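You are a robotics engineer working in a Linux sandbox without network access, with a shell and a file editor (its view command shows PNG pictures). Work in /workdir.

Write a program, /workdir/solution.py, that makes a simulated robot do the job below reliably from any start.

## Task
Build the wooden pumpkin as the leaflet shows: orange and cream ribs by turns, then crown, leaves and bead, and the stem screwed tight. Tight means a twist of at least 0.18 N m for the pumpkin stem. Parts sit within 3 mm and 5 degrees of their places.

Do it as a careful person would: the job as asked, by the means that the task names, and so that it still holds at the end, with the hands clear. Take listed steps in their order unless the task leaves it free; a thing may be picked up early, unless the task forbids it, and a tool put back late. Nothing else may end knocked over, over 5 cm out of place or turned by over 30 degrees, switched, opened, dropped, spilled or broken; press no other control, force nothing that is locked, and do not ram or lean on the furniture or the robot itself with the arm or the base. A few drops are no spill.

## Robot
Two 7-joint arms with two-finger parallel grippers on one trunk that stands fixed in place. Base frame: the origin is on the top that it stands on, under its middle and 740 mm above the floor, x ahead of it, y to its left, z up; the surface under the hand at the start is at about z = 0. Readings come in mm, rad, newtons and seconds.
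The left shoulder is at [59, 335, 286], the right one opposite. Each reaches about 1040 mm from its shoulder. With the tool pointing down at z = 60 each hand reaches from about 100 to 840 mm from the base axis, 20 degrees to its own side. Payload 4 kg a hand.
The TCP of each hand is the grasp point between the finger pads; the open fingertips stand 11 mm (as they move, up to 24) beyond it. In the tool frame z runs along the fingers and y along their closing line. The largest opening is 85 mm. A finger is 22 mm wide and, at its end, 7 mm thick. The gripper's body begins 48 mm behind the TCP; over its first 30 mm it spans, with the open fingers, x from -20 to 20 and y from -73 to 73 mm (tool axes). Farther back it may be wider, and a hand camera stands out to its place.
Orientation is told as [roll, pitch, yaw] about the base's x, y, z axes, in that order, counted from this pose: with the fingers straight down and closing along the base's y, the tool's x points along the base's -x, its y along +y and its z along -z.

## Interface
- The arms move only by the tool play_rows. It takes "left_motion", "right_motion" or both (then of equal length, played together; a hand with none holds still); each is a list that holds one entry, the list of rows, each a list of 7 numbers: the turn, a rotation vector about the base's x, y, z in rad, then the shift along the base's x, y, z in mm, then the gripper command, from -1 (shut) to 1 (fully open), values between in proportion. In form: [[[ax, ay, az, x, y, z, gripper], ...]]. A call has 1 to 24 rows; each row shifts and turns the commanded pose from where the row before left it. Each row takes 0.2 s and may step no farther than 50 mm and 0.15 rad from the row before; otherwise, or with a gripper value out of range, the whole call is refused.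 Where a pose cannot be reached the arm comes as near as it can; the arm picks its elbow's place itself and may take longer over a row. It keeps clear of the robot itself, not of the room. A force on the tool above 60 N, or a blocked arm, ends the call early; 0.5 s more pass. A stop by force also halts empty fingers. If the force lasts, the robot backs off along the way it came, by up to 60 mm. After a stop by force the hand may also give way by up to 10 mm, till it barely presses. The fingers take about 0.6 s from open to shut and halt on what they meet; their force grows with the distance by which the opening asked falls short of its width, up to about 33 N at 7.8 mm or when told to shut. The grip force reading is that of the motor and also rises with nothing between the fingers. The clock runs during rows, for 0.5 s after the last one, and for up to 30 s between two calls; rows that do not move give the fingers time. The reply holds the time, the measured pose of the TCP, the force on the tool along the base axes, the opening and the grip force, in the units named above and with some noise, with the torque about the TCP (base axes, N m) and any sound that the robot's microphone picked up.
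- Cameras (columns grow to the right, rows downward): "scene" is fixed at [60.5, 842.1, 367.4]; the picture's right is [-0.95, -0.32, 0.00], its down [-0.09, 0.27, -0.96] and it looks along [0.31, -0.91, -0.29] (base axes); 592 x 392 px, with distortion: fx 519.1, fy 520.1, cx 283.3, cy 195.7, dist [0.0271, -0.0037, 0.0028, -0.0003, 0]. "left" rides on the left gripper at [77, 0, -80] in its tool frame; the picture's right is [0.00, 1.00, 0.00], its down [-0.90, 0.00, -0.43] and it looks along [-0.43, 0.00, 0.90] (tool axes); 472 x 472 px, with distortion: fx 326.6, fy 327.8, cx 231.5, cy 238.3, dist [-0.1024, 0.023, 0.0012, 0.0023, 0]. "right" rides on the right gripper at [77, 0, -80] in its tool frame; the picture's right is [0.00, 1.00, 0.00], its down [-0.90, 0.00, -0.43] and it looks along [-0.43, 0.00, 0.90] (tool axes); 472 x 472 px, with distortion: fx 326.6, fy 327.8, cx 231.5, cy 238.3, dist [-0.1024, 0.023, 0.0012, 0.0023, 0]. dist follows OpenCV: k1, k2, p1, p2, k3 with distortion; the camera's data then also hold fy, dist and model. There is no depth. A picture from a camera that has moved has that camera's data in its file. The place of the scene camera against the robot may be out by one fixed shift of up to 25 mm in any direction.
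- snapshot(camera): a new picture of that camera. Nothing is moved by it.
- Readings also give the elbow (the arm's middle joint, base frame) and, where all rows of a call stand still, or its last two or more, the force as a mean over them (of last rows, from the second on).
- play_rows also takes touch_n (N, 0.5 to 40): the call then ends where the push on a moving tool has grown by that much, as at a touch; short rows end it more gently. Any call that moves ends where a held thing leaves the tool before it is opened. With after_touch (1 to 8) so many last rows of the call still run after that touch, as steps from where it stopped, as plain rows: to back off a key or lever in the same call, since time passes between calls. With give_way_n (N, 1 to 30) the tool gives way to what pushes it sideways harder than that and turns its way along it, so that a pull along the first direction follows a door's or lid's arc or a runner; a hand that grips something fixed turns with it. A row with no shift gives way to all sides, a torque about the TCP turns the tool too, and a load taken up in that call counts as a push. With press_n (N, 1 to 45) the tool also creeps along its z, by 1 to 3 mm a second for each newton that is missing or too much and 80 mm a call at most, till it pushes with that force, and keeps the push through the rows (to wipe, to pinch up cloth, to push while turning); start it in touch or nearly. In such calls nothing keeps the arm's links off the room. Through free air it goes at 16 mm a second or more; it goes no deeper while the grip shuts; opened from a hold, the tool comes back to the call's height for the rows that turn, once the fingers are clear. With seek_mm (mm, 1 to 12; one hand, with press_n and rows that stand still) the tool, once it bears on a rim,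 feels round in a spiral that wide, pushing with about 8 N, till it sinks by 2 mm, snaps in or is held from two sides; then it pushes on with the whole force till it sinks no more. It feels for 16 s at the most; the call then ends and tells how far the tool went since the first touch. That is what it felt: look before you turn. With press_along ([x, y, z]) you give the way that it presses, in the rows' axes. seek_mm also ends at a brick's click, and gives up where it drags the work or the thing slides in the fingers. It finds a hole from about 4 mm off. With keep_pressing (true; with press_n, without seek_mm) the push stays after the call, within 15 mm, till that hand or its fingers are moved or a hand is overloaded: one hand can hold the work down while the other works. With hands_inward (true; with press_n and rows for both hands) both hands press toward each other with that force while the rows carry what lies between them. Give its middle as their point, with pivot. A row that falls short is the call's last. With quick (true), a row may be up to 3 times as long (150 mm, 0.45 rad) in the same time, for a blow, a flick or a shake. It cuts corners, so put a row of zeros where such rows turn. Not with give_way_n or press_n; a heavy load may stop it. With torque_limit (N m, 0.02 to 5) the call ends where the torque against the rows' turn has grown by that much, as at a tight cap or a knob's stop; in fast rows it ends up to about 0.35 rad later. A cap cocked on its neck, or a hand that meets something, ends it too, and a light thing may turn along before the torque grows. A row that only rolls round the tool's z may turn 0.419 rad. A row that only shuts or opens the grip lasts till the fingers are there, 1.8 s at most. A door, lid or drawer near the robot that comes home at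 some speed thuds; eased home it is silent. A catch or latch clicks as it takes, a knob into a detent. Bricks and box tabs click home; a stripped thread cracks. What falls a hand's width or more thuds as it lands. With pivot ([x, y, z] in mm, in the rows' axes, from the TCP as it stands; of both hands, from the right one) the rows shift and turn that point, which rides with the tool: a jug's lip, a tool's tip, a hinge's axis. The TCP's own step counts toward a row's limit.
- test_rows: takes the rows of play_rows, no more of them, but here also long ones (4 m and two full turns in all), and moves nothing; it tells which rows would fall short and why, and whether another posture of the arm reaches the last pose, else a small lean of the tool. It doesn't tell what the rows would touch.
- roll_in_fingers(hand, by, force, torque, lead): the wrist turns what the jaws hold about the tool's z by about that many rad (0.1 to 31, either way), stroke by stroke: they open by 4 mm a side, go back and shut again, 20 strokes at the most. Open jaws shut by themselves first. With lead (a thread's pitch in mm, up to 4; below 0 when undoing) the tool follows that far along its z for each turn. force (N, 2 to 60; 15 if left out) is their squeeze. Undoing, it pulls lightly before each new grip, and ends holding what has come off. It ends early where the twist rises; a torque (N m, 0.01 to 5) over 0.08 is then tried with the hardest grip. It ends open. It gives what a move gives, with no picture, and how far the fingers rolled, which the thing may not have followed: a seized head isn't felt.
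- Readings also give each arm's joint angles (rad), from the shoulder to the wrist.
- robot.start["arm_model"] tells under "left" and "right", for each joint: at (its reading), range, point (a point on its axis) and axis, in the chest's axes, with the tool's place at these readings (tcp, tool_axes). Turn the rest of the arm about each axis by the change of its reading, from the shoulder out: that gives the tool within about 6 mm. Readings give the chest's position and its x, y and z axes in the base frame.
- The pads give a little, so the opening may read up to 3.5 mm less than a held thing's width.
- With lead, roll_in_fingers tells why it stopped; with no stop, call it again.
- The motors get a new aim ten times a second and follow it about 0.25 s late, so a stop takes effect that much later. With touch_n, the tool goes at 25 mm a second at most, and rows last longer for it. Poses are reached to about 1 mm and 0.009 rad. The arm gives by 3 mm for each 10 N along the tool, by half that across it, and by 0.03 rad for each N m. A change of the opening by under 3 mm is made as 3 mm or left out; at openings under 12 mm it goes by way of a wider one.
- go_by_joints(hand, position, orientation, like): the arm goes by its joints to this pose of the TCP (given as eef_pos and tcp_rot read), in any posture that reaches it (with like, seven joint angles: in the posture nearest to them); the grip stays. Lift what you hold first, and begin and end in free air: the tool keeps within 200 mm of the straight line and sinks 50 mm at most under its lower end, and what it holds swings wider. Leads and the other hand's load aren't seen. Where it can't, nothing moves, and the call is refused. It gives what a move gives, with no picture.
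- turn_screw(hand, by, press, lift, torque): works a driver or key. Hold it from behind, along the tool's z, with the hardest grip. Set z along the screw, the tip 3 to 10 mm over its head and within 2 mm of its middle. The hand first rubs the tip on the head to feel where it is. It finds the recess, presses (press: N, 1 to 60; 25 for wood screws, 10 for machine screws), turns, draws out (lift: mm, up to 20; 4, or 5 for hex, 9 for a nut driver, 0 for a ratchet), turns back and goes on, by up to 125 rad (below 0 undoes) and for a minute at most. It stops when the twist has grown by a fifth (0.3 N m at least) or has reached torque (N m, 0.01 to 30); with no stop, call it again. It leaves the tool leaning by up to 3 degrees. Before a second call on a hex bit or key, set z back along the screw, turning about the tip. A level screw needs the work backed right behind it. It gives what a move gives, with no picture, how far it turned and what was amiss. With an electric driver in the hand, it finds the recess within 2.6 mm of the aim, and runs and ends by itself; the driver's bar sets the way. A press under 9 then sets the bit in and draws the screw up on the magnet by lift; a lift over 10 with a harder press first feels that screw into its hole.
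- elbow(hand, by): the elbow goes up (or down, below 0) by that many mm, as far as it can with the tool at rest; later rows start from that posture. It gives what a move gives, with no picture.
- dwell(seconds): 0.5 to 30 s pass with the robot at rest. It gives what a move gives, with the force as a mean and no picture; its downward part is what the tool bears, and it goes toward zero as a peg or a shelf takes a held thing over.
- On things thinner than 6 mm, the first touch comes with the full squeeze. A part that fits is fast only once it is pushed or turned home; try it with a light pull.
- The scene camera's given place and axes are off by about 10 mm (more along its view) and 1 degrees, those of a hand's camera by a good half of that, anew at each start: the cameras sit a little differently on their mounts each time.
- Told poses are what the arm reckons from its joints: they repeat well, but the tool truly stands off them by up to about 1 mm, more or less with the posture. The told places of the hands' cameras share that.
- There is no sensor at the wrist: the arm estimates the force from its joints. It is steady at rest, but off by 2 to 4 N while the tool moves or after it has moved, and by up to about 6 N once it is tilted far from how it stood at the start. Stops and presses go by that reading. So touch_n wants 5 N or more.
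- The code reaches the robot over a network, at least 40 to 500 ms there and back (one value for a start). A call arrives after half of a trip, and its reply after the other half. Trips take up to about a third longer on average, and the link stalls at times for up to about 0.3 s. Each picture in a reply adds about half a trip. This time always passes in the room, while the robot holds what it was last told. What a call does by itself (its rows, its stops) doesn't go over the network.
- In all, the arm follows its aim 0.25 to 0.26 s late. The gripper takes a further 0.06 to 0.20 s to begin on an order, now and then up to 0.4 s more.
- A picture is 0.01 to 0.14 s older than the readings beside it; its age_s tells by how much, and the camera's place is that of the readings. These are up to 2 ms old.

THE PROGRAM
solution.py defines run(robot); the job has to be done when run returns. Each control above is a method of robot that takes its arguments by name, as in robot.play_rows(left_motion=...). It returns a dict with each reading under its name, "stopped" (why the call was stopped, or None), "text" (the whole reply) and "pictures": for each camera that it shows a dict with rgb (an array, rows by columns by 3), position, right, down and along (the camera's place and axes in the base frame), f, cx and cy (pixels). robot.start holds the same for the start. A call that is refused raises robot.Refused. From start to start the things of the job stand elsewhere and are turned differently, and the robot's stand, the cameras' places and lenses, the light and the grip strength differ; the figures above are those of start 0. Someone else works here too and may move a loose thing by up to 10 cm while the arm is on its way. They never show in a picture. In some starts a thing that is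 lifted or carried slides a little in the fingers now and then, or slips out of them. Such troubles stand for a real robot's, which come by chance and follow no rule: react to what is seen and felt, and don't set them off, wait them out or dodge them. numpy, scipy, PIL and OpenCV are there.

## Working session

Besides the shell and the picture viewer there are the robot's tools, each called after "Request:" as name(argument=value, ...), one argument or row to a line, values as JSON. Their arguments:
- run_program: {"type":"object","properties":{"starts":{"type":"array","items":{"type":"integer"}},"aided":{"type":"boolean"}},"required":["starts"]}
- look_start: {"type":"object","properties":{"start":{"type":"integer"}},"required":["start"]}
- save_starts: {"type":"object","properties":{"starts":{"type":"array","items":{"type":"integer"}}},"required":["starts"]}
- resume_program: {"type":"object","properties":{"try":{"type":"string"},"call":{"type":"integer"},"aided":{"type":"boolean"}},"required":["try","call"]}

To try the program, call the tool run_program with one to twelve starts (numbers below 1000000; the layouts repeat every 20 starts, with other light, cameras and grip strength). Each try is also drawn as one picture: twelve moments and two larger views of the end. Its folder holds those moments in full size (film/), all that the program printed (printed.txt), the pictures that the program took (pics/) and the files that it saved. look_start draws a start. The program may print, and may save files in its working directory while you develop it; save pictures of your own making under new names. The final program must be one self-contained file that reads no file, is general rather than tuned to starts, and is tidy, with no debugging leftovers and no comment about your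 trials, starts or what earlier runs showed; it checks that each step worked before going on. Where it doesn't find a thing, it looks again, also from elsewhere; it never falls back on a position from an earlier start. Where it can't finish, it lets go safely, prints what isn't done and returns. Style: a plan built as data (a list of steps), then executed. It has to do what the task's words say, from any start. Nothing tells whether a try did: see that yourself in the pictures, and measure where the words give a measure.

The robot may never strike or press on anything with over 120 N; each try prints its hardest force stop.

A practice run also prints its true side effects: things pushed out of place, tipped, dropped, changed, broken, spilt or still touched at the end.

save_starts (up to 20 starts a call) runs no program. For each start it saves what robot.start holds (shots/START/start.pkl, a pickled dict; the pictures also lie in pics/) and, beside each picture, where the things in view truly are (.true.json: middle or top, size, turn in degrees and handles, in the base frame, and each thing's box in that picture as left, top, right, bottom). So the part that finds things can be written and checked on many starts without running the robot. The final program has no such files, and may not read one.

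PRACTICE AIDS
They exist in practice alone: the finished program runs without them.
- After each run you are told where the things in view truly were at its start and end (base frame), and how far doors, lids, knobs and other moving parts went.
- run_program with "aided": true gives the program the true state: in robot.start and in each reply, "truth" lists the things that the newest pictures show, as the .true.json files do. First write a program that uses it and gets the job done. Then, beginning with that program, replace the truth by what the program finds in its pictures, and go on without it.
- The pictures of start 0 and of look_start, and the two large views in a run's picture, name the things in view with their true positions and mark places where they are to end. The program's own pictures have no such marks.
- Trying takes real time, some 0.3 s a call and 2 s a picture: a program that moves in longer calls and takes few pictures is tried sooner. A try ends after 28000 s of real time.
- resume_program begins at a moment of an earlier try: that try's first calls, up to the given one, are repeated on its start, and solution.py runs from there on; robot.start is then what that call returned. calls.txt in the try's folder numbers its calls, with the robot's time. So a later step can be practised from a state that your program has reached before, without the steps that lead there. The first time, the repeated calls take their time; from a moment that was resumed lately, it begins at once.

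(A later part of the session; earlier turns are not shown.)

```bash
cd /workdir; ls -la . src dev runs
```

```text
.:
total 48
drwxr-xr-x  8 agent agent 4096 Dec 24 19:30 .
drwxr-xr-x 22 root  root  4096 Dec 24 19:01 ..
drwxr-xr-x  2 agent agent 4096 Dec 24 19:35 dev
-rw-r--r--  1 agent agent  436 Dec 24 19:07 mont.py
drwxr-xr-x  2 agent agent 4096 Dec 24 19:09 pics
drwxr-xr-x  9 agent agent 4096 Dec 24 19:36 runs
drwxr-xr-x 22 agent agent 4096 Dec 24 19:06 shots
-rw-r--r--  1 agent agent 3572 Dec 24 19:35 solution.py
drwxr-xr-x  2 agent agent 4096 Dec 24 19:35 src
drwxr-xr-x  3 agent agent 4096 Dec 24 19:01 start0
-rw-r--r--  1 agent agent  898 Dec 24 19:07 tab.py

dev:
total 104
drwxr-xr-x 2 agent agent 4096 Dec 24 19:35 .
drwxr-xr-x 8 agent agent 4096 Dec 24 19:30 ..
-rw-r--r-- 1 agent agent   45 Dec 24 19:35 build.sh
-rw-r--r-- 1 agent agent  176 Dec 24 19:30 cal0_left.npy
-rw-r--r-- 1 agent agent  801 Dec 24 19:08 e1.py
-rw-r--r-- 1 agent agent 1537 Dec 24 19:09 e2.py
-rw-r--r-- 1 agent agent 1202 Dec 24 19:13 e3.py
-rw-r--r-- 1 agent agent 1535 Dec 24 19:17 e4.py
-rw-r--r-- 1 agent agent 1428 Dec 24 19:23 e5.py
-rw-r--r-- 1 agent agent 1401 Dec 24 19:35 e6.py
-rw-r--r-- 1 agent agent 1387 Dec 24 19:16 geo.py
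-rw-r--r-- 1 agent agent  556 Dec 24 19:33 k1.py
-rw-r--r-- 1 agent agent 1753 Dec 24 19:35 k2.py
-rw-r--r-- 1 agent agent 1100 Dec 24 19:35 layouts.py
-rw-r--r-- 1 agent agent 2171 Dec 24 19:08 lib0.py
-rw-r--r-- 1 agent agent  866 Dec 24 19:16 m1.py
-rw-r--r-- 1 agent agent 1791 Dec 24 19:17 m2.py
-rw-r--r-- 1 agent agent 1141 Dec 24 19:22 m3.py
-rw-r--r-- 1 agent agent  352 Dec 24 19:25 m4.py
-rw-r--r-- 1 agent agent  419 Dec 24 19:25 m5.py
-rw-r--r-- 1 agent agent 2368 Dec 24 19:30 m6.py
-rw-r--r-- 1 agent agent 1482 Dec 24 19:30 m7.py
-rw-r--r-- 1 agent agent 2733 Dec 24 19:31 m8.py
-rw-r--r-- 1 agent agent  942 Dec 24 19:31 m9.py
-rw-r--r-- 1 agent agent  523 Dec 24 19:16 mont.py
-rw-r--r-- 1 agent agent  232 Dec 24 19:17 q.npy

runs:
total 36
drwxr-xr-x 9 agent agent 4096 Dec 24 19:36 .
drwxr-xr-x 8 agent agent 4096 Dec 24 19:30 ..
drwxr-xr-x 3 agent agent 4096 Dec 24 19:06 002_start1
drwxr-xr-x 4 agent agent 4096 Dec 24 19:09 003_start0
drwxr-xr-x 4 agent agent 4096 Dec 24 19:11 004_start0
drwxr-xr-x 4 agent agent 4096 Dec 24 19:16 005_start0
drwxr-xr-x 4 agent agent 4096 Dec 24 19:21 006_start0
drwxr-xr-x 4 agent agent 4096 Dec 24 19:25 007_start0
drwxr-xr-x 4 agent agent 4096 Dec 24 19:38 008_start1

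src:
total 48
drwxr-xr-x 2 agent agent 4096 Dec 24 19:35 .
drwxr-xr-x 8 agent agent 4096 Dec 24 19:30 ..
-rw-r--r-- 1 agent agent 8135 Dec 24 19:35 a_geometry.py
-rw-r--r-- 1 agent agent 4417 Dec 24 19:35 b_kit.py
-rw-r--r-- 1 agent agent 7492 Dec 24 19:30 c_vision.py
-rw-r--r-- 1 agent agent 8817 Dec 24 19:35 e_arm.py
-rw-r--r-- 1 agent agent 1885 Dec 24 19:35 f_grasps.py
```

```bash
cd /workdir; cat src/a_geometry.py src/b_kit.py
```

```text
"""Builds the wooden pumpkin: ribs by turns, then crown, leaves, bead and the stem screwed tight.

All lengths are in mm, all poses are 4 x 4 matrices in the robot's base frame.
"""
import itertools
from collections import namedtuple
from functools import lru_cache

import cv2
import numpy as np
from numpy import radians
from numpy.linalg import inv, norm
from scipy.interpolate import CubicSpline
from scipy.ndimage import gaussian_filter1d
from scipy.optimize import least_squares
from scipy.spatial.transform import Rotation


class Failed(Exception):
    """Something that was tried did not work."""


# ------------------------------------------------------------------ geometry

def shift(x=0.0, y=0.0, z=0.0):
    pose = np.eye(4)
    pose[:3, 3] = x, y, z
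    return pose


def turn(x=0.0, y=0.0, z=0.0):
    """The pose that a rotation vector stands for."""
    pose = np.eye(4)
    pose[:3, :3] = cv2.Rodrigues(np.array([x, y, z], float))[0]
    return pose


def nudge(change):
    """A shift and a rotation vector, six numbers, as a pose."""
    return shift(*change[:3]) @ turn(*change[3:])


def flat(x, y, yaw, z=0.0):
    return shift(x, y, z) @ turn(z=yaw)


def yaw_of(pose):
    return np.arctan2(pose[1, 0], pose[0, 0])


def turn_between(start, end):
    """The rotation vector, in base axes, that leads from one pose to the other."""
    return Rotation.from_matrix(end[:3, :3] @ start[:3, :3].T).as_rotvec()


def carry(pose, points):
    """The points as they lie after a pose, or after each of a stack of poses."""
    points = np.asarray(points, float)
    if pose.ndim == 2:
        return points @ pose[:3, :3].T + pose[:3, 3]
    return points @ pose[:, :3, :3].transpose(0, 2, 1) + pose[:, None, :3, 3]


def unit(vectors):
    return vectors / np.maximum(norm(vectors, axis=-1, keepdims=True), 1e-9)


def wrap(angle):
    return (angle + np.pi) % (2 * np.pi) - np.pi


def circle(radius, corners=48):
    angles = np.arange(corners) * 2 * np.pi / corners
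    return radius * np.column_stack([np.cos(angles), np.sin(angles)])


def oblong(x0, x1, y0, y1):
    return np.array([[x0, y0], [x1, y0], [x1, y1], [x0, y1]], float)


def anticlockwise(outline):
    outline = np.asarray(outline, float)
    return outline if cv2.contourArea(outline.astype(np.float32), True) > 0 else outline[::-1]


# Points on edges, each with its direction, the normals of the two faces that meet there,
# and whether it lies on the rim of a (dark) hole.
Edges = namedtuple("Edges", "point along face other_face rim")


def edge_points(starts, ends, face, other_face, rim=False, spacing=2.5):
    counts = np.maximum(1, np.round(norm(ends - starts, axis=1) / spacing)).astype(int)
    edge = np.repeat(np.arange(len(starts)), counts)
    part = np.concatenate([(np.arange(n) + 0.5) / n for n in counts])[:, None]
    return Edges(starts[edge] + part * (ends - starts)[edge], unit(ends - starts)[edge],
                 face[edge], other_face[edge], np.full(len(edge), rim))


def join_edges(several):
    return Edges(*(np.concatenate(column) for column in zip(*several)))


class Solid:
    """An outline drawn out along z. The levels are heights or pairs of height and scale."""

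    def __init__(self, outline, levels, holes=(), frame=np.eye(4)):
        self.outline = anticlockwise(outline)
        self.heights, self.scales = np.array([(z, 1.0) if np.isscalar(z) else z for z in levels], float).T
        self.holes = [anticlockwise(hole) for hole in holes]
        self.frame, self.inverse = frame, inv(frame)
        self.low = np.append(self.outline.min(0), self.heights[0])
        self.high = np.append(self.outline.max(0), self.heights[-1])
        self.cell = max(0.25, (self.high - self.low)[:2].max() / 300)
        self.corner = self.low[:2] - 20 * self.cell
        inside = np.zeros(((self.high - self.low)[1::-1] / self.cell).astype(int) + 41, np.uint8)
        cv2.fillPoly(inside, [np.round((self.outline - self.corner) / self.cell).astype(np.int32)], 1)
        self.field = self.cell * (cv2.distanceTransform(1 - inside, cv2.DIST_L2, 5)
                                  - cv2.distanceTransform(inside, cv2.DIST_L2, 5) + inside)

    def distance(self, local):
        """Signed distance of points given in the solid's own frame."""
        z = local[..., 2]
        scale = np.interp(z, self.heights, self.scales)
        cells = (local[..., :2] / scale[..., None] - self.corner) / self.cell
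        held = np.clip(cells, 0, np.array(self.field.shape[::-1]) - 1)
        index = np.round(held).astype(int)
        across = scale * (self.field[index[..., 1], index[..., 0]] + self.cell * norm(cells - held, axis=-1))
        beyond = np.maximum(self.heights[0] - z, z - self.heights[-1])
        return np.where((across > 0) & (beyond > 0), np.hypot(across, beyond), np.maximum(across, beyond))

    def blocks(self, points, eye, margin):
        """Which of the points the solid hides from the eye (both in the solid's own frame)."""
        way = eye - points
        way = np.where(np.abs(way) < 1e-6, 1e-6, way)
        room = max(margin, 0.0)
        first, last = (self.low - room - points) / way, (self.high + room - points) / way
        enter = np.maximum(np.minimum(first, last).max(1), 0)
        leave = np.minimum(np.maximum(first, last).min(1), 1)
        hidden = leave > enter
        steps = enter[hidden, None] + (leave - enter)[hidden, None] * np.linspace(0.02, 0.98, 24)
        rays = points[hidden, None] + steps[..., None] * way[hidden, None]
        hidden[hidden] = self.distance(rays).min(1) < margin
        return hidden

    def edges(self):
        rings = np.array([np.column_stack([self.outline * scale, np.full(len(self.outline), z)])
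                          for z, scale in zip(self.heights, self.scales)])
        ahead = np.roll(rings, -1, axis=1)
        sides = unit(np.cross((ahead - rings)[:-1], rings[1:] - rings[:-1]))
        up = np.broadcast_to([0.0, 0.0, 1.0], rings[0].shape)
        faces = [-up, *sides, up]
        found = [edge_points(rings[k], ahead[k], faces[k], faces[k + 1]) for k in range(len(rings))]
        found += [edge_points(rings[k], rings[k + 1], sides[k], np.roll(sides[k], 1, axis=0), spacing=1.5)
                  for k in range(len(sides))]
        for hole in self.holes:
            ring = np.column_stack([hole, np.full(len(hole), self.heights[-1])])
            ahead = np.roll(ring, -1, axis=0)
            up = np.broadcast_to([0.0, 0.0, 1.0], ring.shape)
            found.append(edge_points(ring, ahead, up, unit(np.cross(up, ahead - ring)), True, 2.0))
        point, along, face, other_face, rim = join_edges(found)
        axes = self.frame[:3, :3].T
        return Edges(carry(self.frame, point), along @ axes, face @ axes, other_face @ axes, rim)


def block(x0, x1, y0, y1, z0, z1, **more):
    return Solid(oblong(x0, x1, y0, y1), [z0, z1], **more)


class Shape:
    """A rigid thing made of solids, with a thinned-out set of points on it for clearance checks."""

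    def __init__(self, *solids, spacing=8.0):
        self.solids = solids
        self.edges = join_edges([solid.edges() for solid in solids])
        outer = self.edges.point[~self.edges.rim]
        self.points = outer[np.unique(np.round(outer / spacing), axis=0, return_index=True)[1]]
        self.low, self.high = outer.min(0), outer.max(0)
        self.middle = (self.low + self.high) / 2

    def distance(self, pose, points, within=60.0):
        """Distance of the points from the thing at this pose, exact up to the given size."""
        local = carry(inv(pose), points)
        result = norm(np.maximum(0, np.maximum(self.low - local, local - self.high)), axis=-1)
        near = result < within
        if near.any():
            result[near] = np.min([solid.distance(carry(solid.inverse, local[near])) for solid in self.solids], 0)
        return result

    def hides(self, pose, points, eye, margin):
        hidden = np.zeros(len(points), bool)
        for solid in self.solids:
            into = solid.inverse @ inv(pose)
            hidden |= solid.blocks(carry(into, points), carry(into, eye), margin)
        return hidden


# ------------------------------------------------------------------ the shapes of the kit and of the hand

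def curve(knots, count):
    knots = np.array(knots, float)
    run = np.append(0, np.cumsum(norm(np.diff(knots, axis=0), axis=1)))
    return CubicSpline(run, knots)(np.linspace(0, run[-1], count))


def slots(inner, outer, width):
    return [oblong(inner, outer, -width / 2, width / 2) @ turn(z=k * SLOT_ANGLE)[:2, :2].T for k in range(10)]


def leaf(blade):
    """A leaf: a round eye with the hole at the origin, and the blade along x."""
    blade = curve(blade, 22)
    angles = np.linspace(1, -1, 30) * (np.pi - np.arctan2(blade[0, 1], blade[0, 0]))
    eye = norm(blade[0]) * np.column_stack([-np.cos(angles), np.sin(angles)])
    outline = np.vstack([blade[:0:-1], eye, blade[1:-1] * [1, -1]])
    return Shape(Solid(outline, [0, 8], [circle(HOLE, 16)]), spacing=5)


SLOT_ANGLE = np.pi / 5
HOLE = 4.5
ROD_TOP = 189.0
UPRIGHT = turn(x=np.pi / 2)
BASE = Shape(Solid(circle(70, 120), [0, 24], slots(44.3, 59.0, 6.5)),
             Solid(circle(11, 24), [24, 111]),
             Solid(circle(37, 60), [111, 123], slots(19.3, 32.3, 6.8)),
             Solid(circle(4, 16), [123, ROD_TOP]))

# A rib's frame is that of the base when the rib sits in the slots on the x axis.
RIB_OUTLINE = np.vstack([
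    [(41, 24), (44.2, 24), (44.2, 16.5), (45.5, 15), (57.3, 15), (58.6, 16.5), (58.6, 24)],
    curve([(60.8, 24), (74.7, 33.3), (87.4, 47.3), (96.2, 64.6), (100.6, 87.4), (97.7, 110.2), (87, 131.3),
           (71.3, 144), (54.8, 146.7), (44.7, 144.2), (37.7, 137.5)], 50),
    [(17, 137.5), (17, 123), (19.7, 123), (19.7, 117.5), (21, 116), (30.6, 116), (31.9, 117.5), (31.9, 123)],
    curve([(48.9, 123), (59.1, 123.4), (69.4, 117.2), (76.8, 105.4), (80.4, 87.4), (77, 67.4), (68, 52.4),
           (55.1, 42.4), (41, 40)], 40)])
RIB = Shape(Solid(RIB_OUTLINE, [-3, 3], frame=UPRIGHT), spacing=6)
RIB_TABS = np.array([[25.8, 0, 116], [51.5, 0, 15]])

RACK_SEATS = [shift(0, 42 * k, -10) for k in range(-2, 3)]
RACK = Shape(block(3.5, 76, -106, 106, 0, 14), block(3.5, 15, -106, 106, 14, 101),
             block(3.5, 36.5, -106, 106, 101, 113), block(29, 51, -127, 127, 0, 4))
FULL_RACK = Shape(*RACK.solids[:3], *(Solid(RIB_OUTLINE, [-3, 3], frame=seat @ UPRIGHT) for seat in RACK_SEATS))

CROWN = Shape(Solid(circle(33.5, 72), [0, 12], [circle(HOLE, 16)]), spacing=5)
LARGE_LEAF = leaf([(7.7, 11.1), (17, 17.6), (29, 20.3), (44, 17.3), (56, 10.5), (67.5, 0)])
SMALL_LEAF = leaf([(8.7, 10.3), (15, 14), (23, 15.3), (34, 13), (43, 7.8), (51.5, 0)])
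BEAD = Shape(Solid(circle(14, 36), [(0, 0.75), (2, 0.9), (4.5, 0.98), (7, 1), (9.5, 0.98), (12, 0.9), (14, 0.75)],
                   [circle(HOLE, 16)]), spacing=5)
STEM = Shape(Solid(circle(16.5, 6), [(0, 1), (27, 0.76), (47, 0.79), (50, 0.64)]), spacing=5)

# The leaflet on its stand: the origin is the middle of its front edge, and x points to its back.
LEAFLET_SIZE = (420.0, 150.0, 268.0)
LEAFLET = Shape(Solid([(0, 0), (195, 0), (195, 6), (150, 6), (155, 268), (145, 268)], [-212, 212], frame=UPRIGHT))

TRUNK = Shape(Solid(circle(52, 16), [0, 100]), block(-105, 102, -35, 35, 100, 137),
              Solid(circle(22, 12), [0, 660], frame=shift(15, 0, 120) @ turn(y=-0.253)),
              block(-190, 30, -120, 120, 780, 1050))


def fingertip(width):
    """How far the fingertips stand beyond the TCP at this opening."""
    return np.sqrt(57.15 ** 2 - (width / 2 - 5.7) ** 2) - 32.8


@lru_cache(maxsize=None)
def hand_shape(width):
    tip, gap = fingertip(width), width / 2
    knuckle = (64 + 0.14 * width, -66 - 0.35 * width)
    solids = [block(-20, 20, -43, 43, -105, -48), Solid(circle(39, 12), [-200, -105]),
              block(-57, -30, -19, 19, -125, -86), block(35, 84, -45, 45, -170, -138),
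              block(62, 102, -15, 15, -119, -85)]
    for side in (turn(), turn(z=np.pi)):
        across = side @ turn(z=np.pi / 2) @ UPRIGHT
        solids += [Solid([(-11, tip - 38), (11, tip - 38), (11, tip - 3), (8, tip), (-8, tip), (-11, tip - 3)],
                         [gap, gap + 7.2], frame=side @ UPRIGHT),
                   block(-8, 8, gap + 7, gap + 14, tip - 42, tip - 6, frame=side),
                   Solid([(gap + 1, tip - 42), (gap + 28, tip - 42), (gap + 34, tip - 52), knuckle, (30, -90),
                          (max(1, 0.3 * gap), -60)], [-19, 19], frame=across)]
    return Shape(*solids, spacing=7)
```

```bash
cd /workdir; cat src/c_vision.py src/e_arm.py src/f_grasps.py
```

```text
# ------------------------------------------------------------------ pictures and edge fitting

class View:
    """One picture, with the camera's pose as told and the mounting error found for that camera."""

    def __init__(self, picture, mounting=np.eye(4), hiding=()):
        self.rgb = picture["rgb"].astype(np.float32)
        self.told = np.eye(4)
        axes = np.column_stack([picture[name] for name in ("right", "down", "along")])
        self.told[:3, :3] = Rotation.from_matrix(axes).as_matrix()
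        self.told[:3, 3] = picture["position"]
        self.pose = self.told @ mounting
        self.focal = np.array([picture["f"], picture.get("fy", picture["f"])])
        self.centre = np.array([picture["cx"], picture["cy"]])
        self.dist = picture.get("dist", np.zeros(5))
        self.size = np.array(self.rgb.shape[1::-1])
        self.hiding = list(hiding)
        self.smooth = cv2.GaussianBlur(self.rgb, (0, 0), 0.7)

    def pixels(self, points, pose=None):
        """Where points of the base frame show; those out of sight land far outside the picture."""
        pose = self.pose if pose is None else pose
        local = (points - pose[:3, 3]) @ pose[:3, :3]
        depth = np.maximum(local[..., 2], 1e-3)
        x, y = np.clip(local[..., 0] / depth, -1.3, 1.3), np.clip(local[..., 1] / depth, -1.3, 1.3)
        k1, k2, p1, p2, k3 = self.dist
        r2 = x * x + y * y
        gain = 1 + r2 * (k1 + r2 * (k2 + r2 * k3))
        bent = np.stack([x * gain + 2 * p1 * x * y + p2 * (r2 + 2 * x * x),
                         y * gain + 2 * p2 * x * y + p1 * (r2 + 2 * y * y)], -1)
        return np.where(local[..., 2:] > 1, self.centre + self.focal * bent, -1000.0)

    def shows(self, pixels, border=0.0):
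        return ((pixels >= border) & (pixels <= self.size - 1 - border)).all(-1)

    def sample(self, image, pixels):
        """The image's values at an array (rows, columns, 2) of pixel places."""
        return cv2.remap(image, pixels.astype(np.float32), None, cv2.INTER_LINEAR, borderMode=cv2.BORDER_REPLICATE)


def visible_edges(view, shape, pose, others):
    """The shape's outline and hole rims in this view: points (own frame), outward pixel normals, rim flags."""
    edges, eye = shape.edges, view.pose[:3, 3]
    sight = unit(carry(inv(pose), eye) - edges.point)
    facing, other_facing = (sight * edges.face).sum(1), (sight * edges.other_face).sum(1)
    keep = np.where(edges.rim, facing > 0.3, (facing > 0) != (other_facing > 0))
    point, along, face, other_face, rim = (column[keep] for column in edges)
    placed = carry(pose, point)
    pixels = view.pixels(placed)
    keep = view.shows(pixels, 8) & ~shape.hides(pose, placed, eye, -0.6)
    lifted = placed + 3.0 * unit(eye - placed)
    for other, other_pose in [*others, *view.hiding]:
        keep[keep] = ~other.hides(other_pose, lifted[keep], eye, 1.5)
    tangent = view.pixels(carry(pose, point + 0.5 * along)) - pixels
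    keep &= norm(tangent, axis=1) > 0.25 * 0.5 * view.focal[0] / norm(eye - placed, axis=1)
    normal = unit(tangent[:, ::-1] * [1, -1])
    outward = np.where(rim[:, None], other_face, unit(face + other_face))
    normal *= np.sign(((view.pixels(carry(pose, point + 0.5 * outward)) - pixels) * normal).sum(1))[:, None]
    return point[keep], normal[keep], rim[keep]


def edge_strength(step, rim):
    """How well a colour step (outside less inside) stands for an edge: holes must be the darker side."""
    light = step.mean(-1)
    return np.where(rim, np.maximum(-light, 0), np.sqrt(0.35 * light ** 2 + ((step - light[..., None]) ** 2).sum(-1)))


def best_pose(view, shape, poses, others, blur=1.5):
    """Of poses that lie close together, the one whose outline meets the most edges in the picture."""
    point, normal, rim = visible_edges(view, shape, poses[len(poses) // 2], others)
    if len(point) < 12:
        return poses[len(poses) // 2]
    some = slice(None, None, max(1, len(point) // 300))
    point, normal, rim = point[some], normal[some], rim[some]
    image = cv2.GaussianBlur(view.rgb, (0, 0), blur)
    pixels = view.pixels(carry(poses, point))
    step = view.sample(image, pixels + blur * normal) - view.sample(image, pixels - blur * normal)
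    strength = edge_strength(step, rim)
    return poses[(strength / (strength + 10)).sum(1).argmax()]


Matches = namedtuple("Matches", "point pixel normal weight rim tried")


def match_edges(view, shape, pose, others, reach):
    """For each visible edge point, the picture's nearest strong edge within reach pixels across it."""
    point, normal, rim = visible_edges(view, shape, pose, others)
    if not len(point):
        return Matches(point, normal, normal, np.zeros(0), rim, 0)
    pixels = view.pixels(carry(pose, point))
    offsets = np.arange(-reach - 1.5, reach + 1.51, 0.25)
    lines = pixels[:, None] + offsets[:, None] * normal[:, None]
    aside = normal[:, None, ::-1] * [0.8, -0.8]
    profile = sum(view.sample(view.smooth, lines + k * aside) for k in (-1, 0, 1)) / 3
    strength = edge_strength(4 * gaussian_filter1d(profile, 2.0, axis=1, order=1, mode="nearest"), rim[:, None])
    peaks = (strength >= np.roll(strength, 1, 1)) & (strength > np.roll(strength, -1, 1)) & (np.abs(offsets) <= reach)
    best = (peaks * strength * np.exp(-0.7 * (offsets / reach) ** 2)).argmax(1).clip(1, len(offsets) - 2)
    rows = np.arange(len(point))
    before, top, after = (strength[rows, best + k] for k in (-1, 0, 1))
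    offset = offsets[best] + 0.125 * (before - after) / np.minimum(before - 2 * top + after, -1e-6)
    found = peaks[rows, best] & (top > 2.0)
    weight = top / (top + 5.0)
    return Matches(point[found], (pixels + offset[:, None] * normal)[found], normal[found],
                   weight[found], rim[found], len(point))


def misfit(view, pose, matches, camera=None):
    """Pixel distances between the matched edges and the model at this pose."""
    return ((view.pixels(carry(pose, matches.point), camera) - matches.pixel) * matches.normal).sum(1)


Fit = namedtuple("Fit", "pose share count")


def fit_pose(views, shape, pose, spread, others=(), reaches=(5, 3, 2), axes=None):
    """Moves a shape till its edges meet those in the pictures.

    spread gives the expected error along and about the axes (the base's, through the shape's middle,
    unless a frame is given); zero keeps that freedom fixed. The result tells which share of the
    visible edge was found, and at how many points.
    """
    spread = np.asarray(spread, float)
    free = spread > 0
    axes = shift(*carry(pose, shape.middle)) if axes is None else axes
    start = inv(axes) @ pose

    def posed(amounts):
        change = np.zeros(6)
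        change[free] = amounts * spread[free]
        return axes @ nudge(change) @ start

    def errors(amounts):
        moved = posed(amounts)
        return np.concatenate([2.0 * found.weight * misfit(view, moved, found) for view, found in matched]
                              + [np.repeat(amounts, 9) / 3])

    amounts = np.zeros(free.sum())
    for reach in reaches:
        matched = [(view, match_edges(view, shape, posed(amounts), others, reach)) for view in views]
        if free.any():
            amounts = least_squares(errors, amounts, loss="cauchy", f_scale=0.5 * reach, max_nfev=25).x
    pose = posed(amounts)
    close = sum(int((np.abs(misfit(view, pose, found)) < 1.0).sum()) for view, found in matched)
    return Fit(pose, close / max(1, sum(found.tried for _, found in matched)), close)


# ------------------------------------------------------------------ arms, obstacles and free ways

class Arm:
    """The kinematics of one arm. Postures are planned with the elbow straight above the arm's line."""

    def __init__(self, model, chest):
        rest, points, axes = chest.copy(), [], []
        for angle, point, axis in zip(model["at"], np.array(model["point"]), unit(np.array(model["axis"]))):
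            points.append(carry(rest, point))
            axes.append(rest[:3, :3] @ axis)
            rest = rest @ shift(*point) @ turn(*(-angle * axis)) @ shift(*-point)
        self.shoulder = np.append(points[0][:2], points[1][2])
        self.lengths = np.diff([points[1][2], points[3][2], points[5][2], carry(rest, model["tcp"])[2]])
        self.signs = np.sign(np.sum(axes, axis=1))
        self.tool_turn = np.eye(4)
        self.tool_turn[:3, :3] = Rotation.from_matrix(rest[:3, :3] @ np.transpose(model["tool_axes"])).as_matrix()
        self.low, self.high = np.sort(np.array(model["range"]) * self.signs[:, None], axis=1).T
        self.low[3], self.low[5] = 0.3, 0.2

    def forward(self, joints):
        """Tool poses, elbows and wrists for a stack of postures."""
        upper = Rotation.from_euler("ZYZ", joints[:, :3])
        lower = upper * Rotation.from_euler("YZ", joints[:, 3:5])
        hand = lower * Rotation.from_euler("YZ", joints[:, 5:])
        elbow = self.shoulder + upper.apply([0, 0, self.lengths[0]])
        wrist = elbow + lower.apply([0, 0, self.lengths[1]])
        poses = np.tile(np.eye(4), (len(joints), 1, 1))
        poses[:, :3, :3] = hand.as_matrix()
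        poses[:, :3, 3] = wrist + hand.apply([0, 0, self.lengths[2]])
        return poses @ self.tool_turn, elbow, wrist

    def inverse(self, poses):
        """Postures for a stack of tool poses, and how many rad each keeps from the joints' ends."""
        upper, lower, hand = self.lengths
        reach = poses[:, :3, 3] - hand * poses[:, :3, 2] - self.shoulder
        cosine = ((reach ** 2).sum(1) - upper ** 2 - lower ** 2) / (2 * upper * lower)
        bend = np.arccos(np.clip(cosine, -1, 1))
        heading = np.arctan2(reach[:, 1], reach[:, 0])
        lean = (np.arctan2(norm(reach[:, :2], axis=1), reach[:, 2])
                - np.arctan2(lower * np.sin(bend), upper + lower * np.cos(bend)))
        forearm = Rotation.from_euler("ZY", np.column_stack([heading, lean + bend])).as_matrix()
        rest = forearm.transpose(0, 2, 1) @ poses[:, :3, :3] @ self.tool_turn[:3, :3].T
        joints = np.column_stack([heading, lean, 0 * lean, bend, np.arctan2(rest[:, 1, 2], rest[:, 0, 2]),
                                  np.arccos(np.clip(rest[:, 2, 2], -1, 1)), np.arctan2(rest[:, 2, 1], -rest[:, 2, 0])])
        return joints, self.slack(joints)

    def slack(self, joints):
        return (np.minimum(joints - self.low, self.high - joints) - [0.2, 0, 0, 0, 0.3, 0.02, 0.15]).min(-1)

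    def links(self, joints):
        """Tool poses, and the middles of balls (LINK_RADII) that cover the arm from the shoulder on."""
        poses, elbow, wrist = self.forward(joints)
        flange = poses[:, :3, 3] - 200 * poses[:, :3, 2]
        spans = [(self.shoulder, elbow, 8), (elbow, wrist, 6), (wrist, flange, 3)]
        return poses, np.stack([a + (b - a) * k / n for a, b, n in spans for k in range(1, n + 1)], 1)


LINK_RADII = np.array([52.0] * 7 + [60.0] + [50.0] * 5 + [52.0] + [42.0] * 3)


class Thing:
    """Something on the bench; pose is None while it isn't known where it lies."""

    def __init__(self, name, shape, pose=None):
        self.name, self.shape, self.pose = name, shape, pose

    @property
    def middle(self):
        return carry(self.pose, self.shape.middle)


# A held thing and the tool's pose in that thing's frame.
Load = namedtuple("Load", "thing grasp")


class Room:
    """What the arms must keep clear of."""

    def __init__(self, arms):
        self.things = []
        self.fixed = [(TRUNK, np.eye(4))] + [(Shape(Solid(circle(50, 16), [0, arm.shoulder[2] + 50])),
                                              shift(*arm.shoulder[:2])) for arm in arms]
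        self.wall = None

    def placed(self, without=()):
        return [(thing.shape, thing.pose) for thing in self.things if thing.pose is not None and thing not in without]

    def distance(self, points, obstacles, within):
        """Distance of points from the obstacles, the bench top and the wall."""
        result = points[..., 2].copy()
        if self.wall is not None:
            result = np.minimum(result, self.wall[3] - points @ self.wall[:3])
        low, high = points.reshape(-1, 3).min(0), points.reshape(-1, 3).max(0)
        for shape, pose in obstacles:
            middle = carry(pose, shape.middle)
            if norm(middle - np.clip(middle, low, high)) < norm(shape.high - shape.middle) + within:
                result = np.minimum(result, shape.distance(pose, points, within))
        return result

    def clearance(self, arm, joints, width, load=None, obstacles=None, balls=None):
        """The least room around arm, hand and load over these postures; big parts must leave more."""
        obstacles = self.placed([load.thing] if load else []) if obstacles is None else obstacles
        poses, links = arm.links(joints)
        hand = hand_shape(round(width)).points
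        spare = np.interp(-hand[:, 2], [0, 45, 110], [0, 3, 8])
        if load:
            hand = np.vstack([hand, carry(inv(load.grasp), load.thing.shape.points)])
            spare = np.append(spare, np.zeros(len(hand) - len(spare)))
        points = carry(poses, hand)
        own = norm(points[:, ::5, None] - links[:, None, :6], axis=-1).min() - LINK_RADII[0] - 5
        room = [own, (self.distance(points, obstacles, 40) - spare).min(),
                self.distance(points, self.fixed, 40)[points[..., 2] > 25].min(initial=99) - 10,
                (self.distance(links, obstacles, 100) - LINK_RADII).min() - 12,
                (self.distance(links[:, 3:], self.fixed, 100) - LINK_RADII[3:]).min() - 10]
        if balls is not None:
            room += [norm(points[:, ::5, None] - balls, axis=-1).min() - BALL - 10,
                     norm(links[:, :, None] - balls, axis=-1).min() - BALL - 65]
        return min(room)


BALL = 65.0


def arm_balls(arm, joints):
    """Middles of balls of radius BALL that cover an arm and its hand in one posture."""
    poses, links = arm.links(joints[None])
    hand = carry(poses[0], [(50, 0, -130), (0, 0, -130), (0, 35, -60), (0, -35, -60), (0, 0, -10)])
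    return np.vstack([links[0], hand])


def joint_line(start, end, step=0.06):
    return np.linspace(start, end, 2 + int((np.abs(end - start) * [1.5, 1.5, 1, 1.2, 1, 1, 0.4]).max() / step))


def pose_line(corners, step=12.0):
    """Poses along straight lines through these corner poses."""
    poses = [corners[0]]
    for start, end in zip(corners, corners[1:]):
        rotation, way = turn_between(start, end), end[:3, 3] - start[:3, 3]
        count = 1 + int(max(norm(way) / step, norm(rotation) / 0.08))
        for part in np.arange(1, count + 1) / count:
            pose = turn(*(part * rotation)) @ start
            pose[:3, 3] = start[:3, 3] + part * way
            poses.append(pose)
    return np.array(poses)


def free_way(arm, start, goal, clearance, margin=14.0):
    """Corner postures of a clear way between two postures, or None."""
    floor = min(margin, clearance(start[None]) - 1.0, clearance(goal[None]) - 1.0)

    @lru_cache(maxsize=None)
    def clear(first, second):
        line = joint_line(corners[first], corners[second])
        inner = line[(first == 0) * 3:len(line) - (second == 1) * 3]
        return clearance(line[::4]) > floor and clearance(line) > floor and (not len(inner) or clearance(inner) > margin)

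    def raised(joints, by):
        pose, _, wrist = arm.forward(joints[None])
        for pull in (0.0, 0.1, 0.2):
            higher, slack = arm.inverse(shift(*(pull * (arm.shoulder - wrist[0])[:2]), by) @ pose)
            if slack[0] > 0:
                return joints + wrap(higher[0] - joints)
        return joints

    corners = [start, goal] + [raised(end, by) for by in (70, 150, 260) for end in (start, goal)]
    routes = [(0, 1)] + [(0, k, 1) for k in range(2, 8)] + [(0, a, b, 1) for a in (2, 4, 6) for b in (3, 5, 7)]
    for reach, part in itertools.product((0.5, 0.2, -0.1), (0.5, 0.0, 1.0)):
        via = start + part * (goal - start)
        via[1:6] = reach, 0, 1.45 - 0.8 * reach, 0, 1.5
        corners.append(via)
        routes += [(0, *first, len(corners) - 1, *last, 1) for first in ((), (4,)) for last in ((), (5,))]
    for route in routes:
        if all(clear(first, second) for first, second in zip(route, route[1:])):
            return [corners[k] for k in route]
    return None


# ------------------------------------------------------------------ ways to hold each part

# A grasp: the tool's pose in the part's frame, the opening before and the width in the grip, and a cost.
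Grasp = namedtuple("Grasp", "pose opening width cost")
DOWN = np.diag([-1.0, 1.0, -1.0, 1.0])
FLIPS = (np.eye(4), turn(z=np.pi))


def rib_grasps():
    """By the faces at the top of the arch, with the tool leaning in the rib's plane."""
    return [Grasp(shift(70, 0, 128) @ turn(y=radians(lean)) @ DOWN @ shift(z=-12) @ flip, 20, 6,
                  (lean / 20) ** 2 + 0.3 * (flip is FLIPS[0]))
            for lean in (0, 10, -10, 20, -20, 30, 40) for flip in FLIPS]


def edge_grasp(pose, x, y, heading, width, lean, flip, cost=0.0, play=11.0):
    """Takes a thing that lies at this pose by its edges, around the point x, y, fingertips just off the top."""
    lean = radians(lean)
    corner = shift(x, y, 1.3) @ turn(z=heading) @ shift(x=-np.clip(12 * lean, -2, 2)) @ turn(y=lean)
    tool = corner @ shift(x=-np.clip(40 * lean, -8.5, 8.5)) @ DOWN @ shift(z=-fingertip(width)) @ flip
    return Grasp(inv(pose) @ tool, min(85, width + 2 * play), width, cost + (lean / 0.3) ** 2)


LEANS = (0, 10, -10, 20, -20, 30, -30, 40, -40)


def disc_grasps(width):
    return [edge_grasp(np.eye(4), 0, 0, radians(heading), width, lean, FLIPS[0])
            for heading in range(0, 360, 12) for lean in LEANS]


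def leaf_grasps(shape):
    """Across the blade, or at some angle across the eye."""
    outline = shape.solids[0].outline
    widest = outline[outline[:, 1].argmax()]
    holds = [(widest[0] - 2, 0, 2 * widest[1], 0.0)]
    holds += [(-3 * np.cos(heading), heading, 27, 1.0) for heading in radians([0, 15, -15])]
    return [edge_grasp(np.eye(4), x, 0, heading, width, lean, flip, cost)
            for x, heading, width, cost in holds for lean in LEANS for flip in FLIPS]
```

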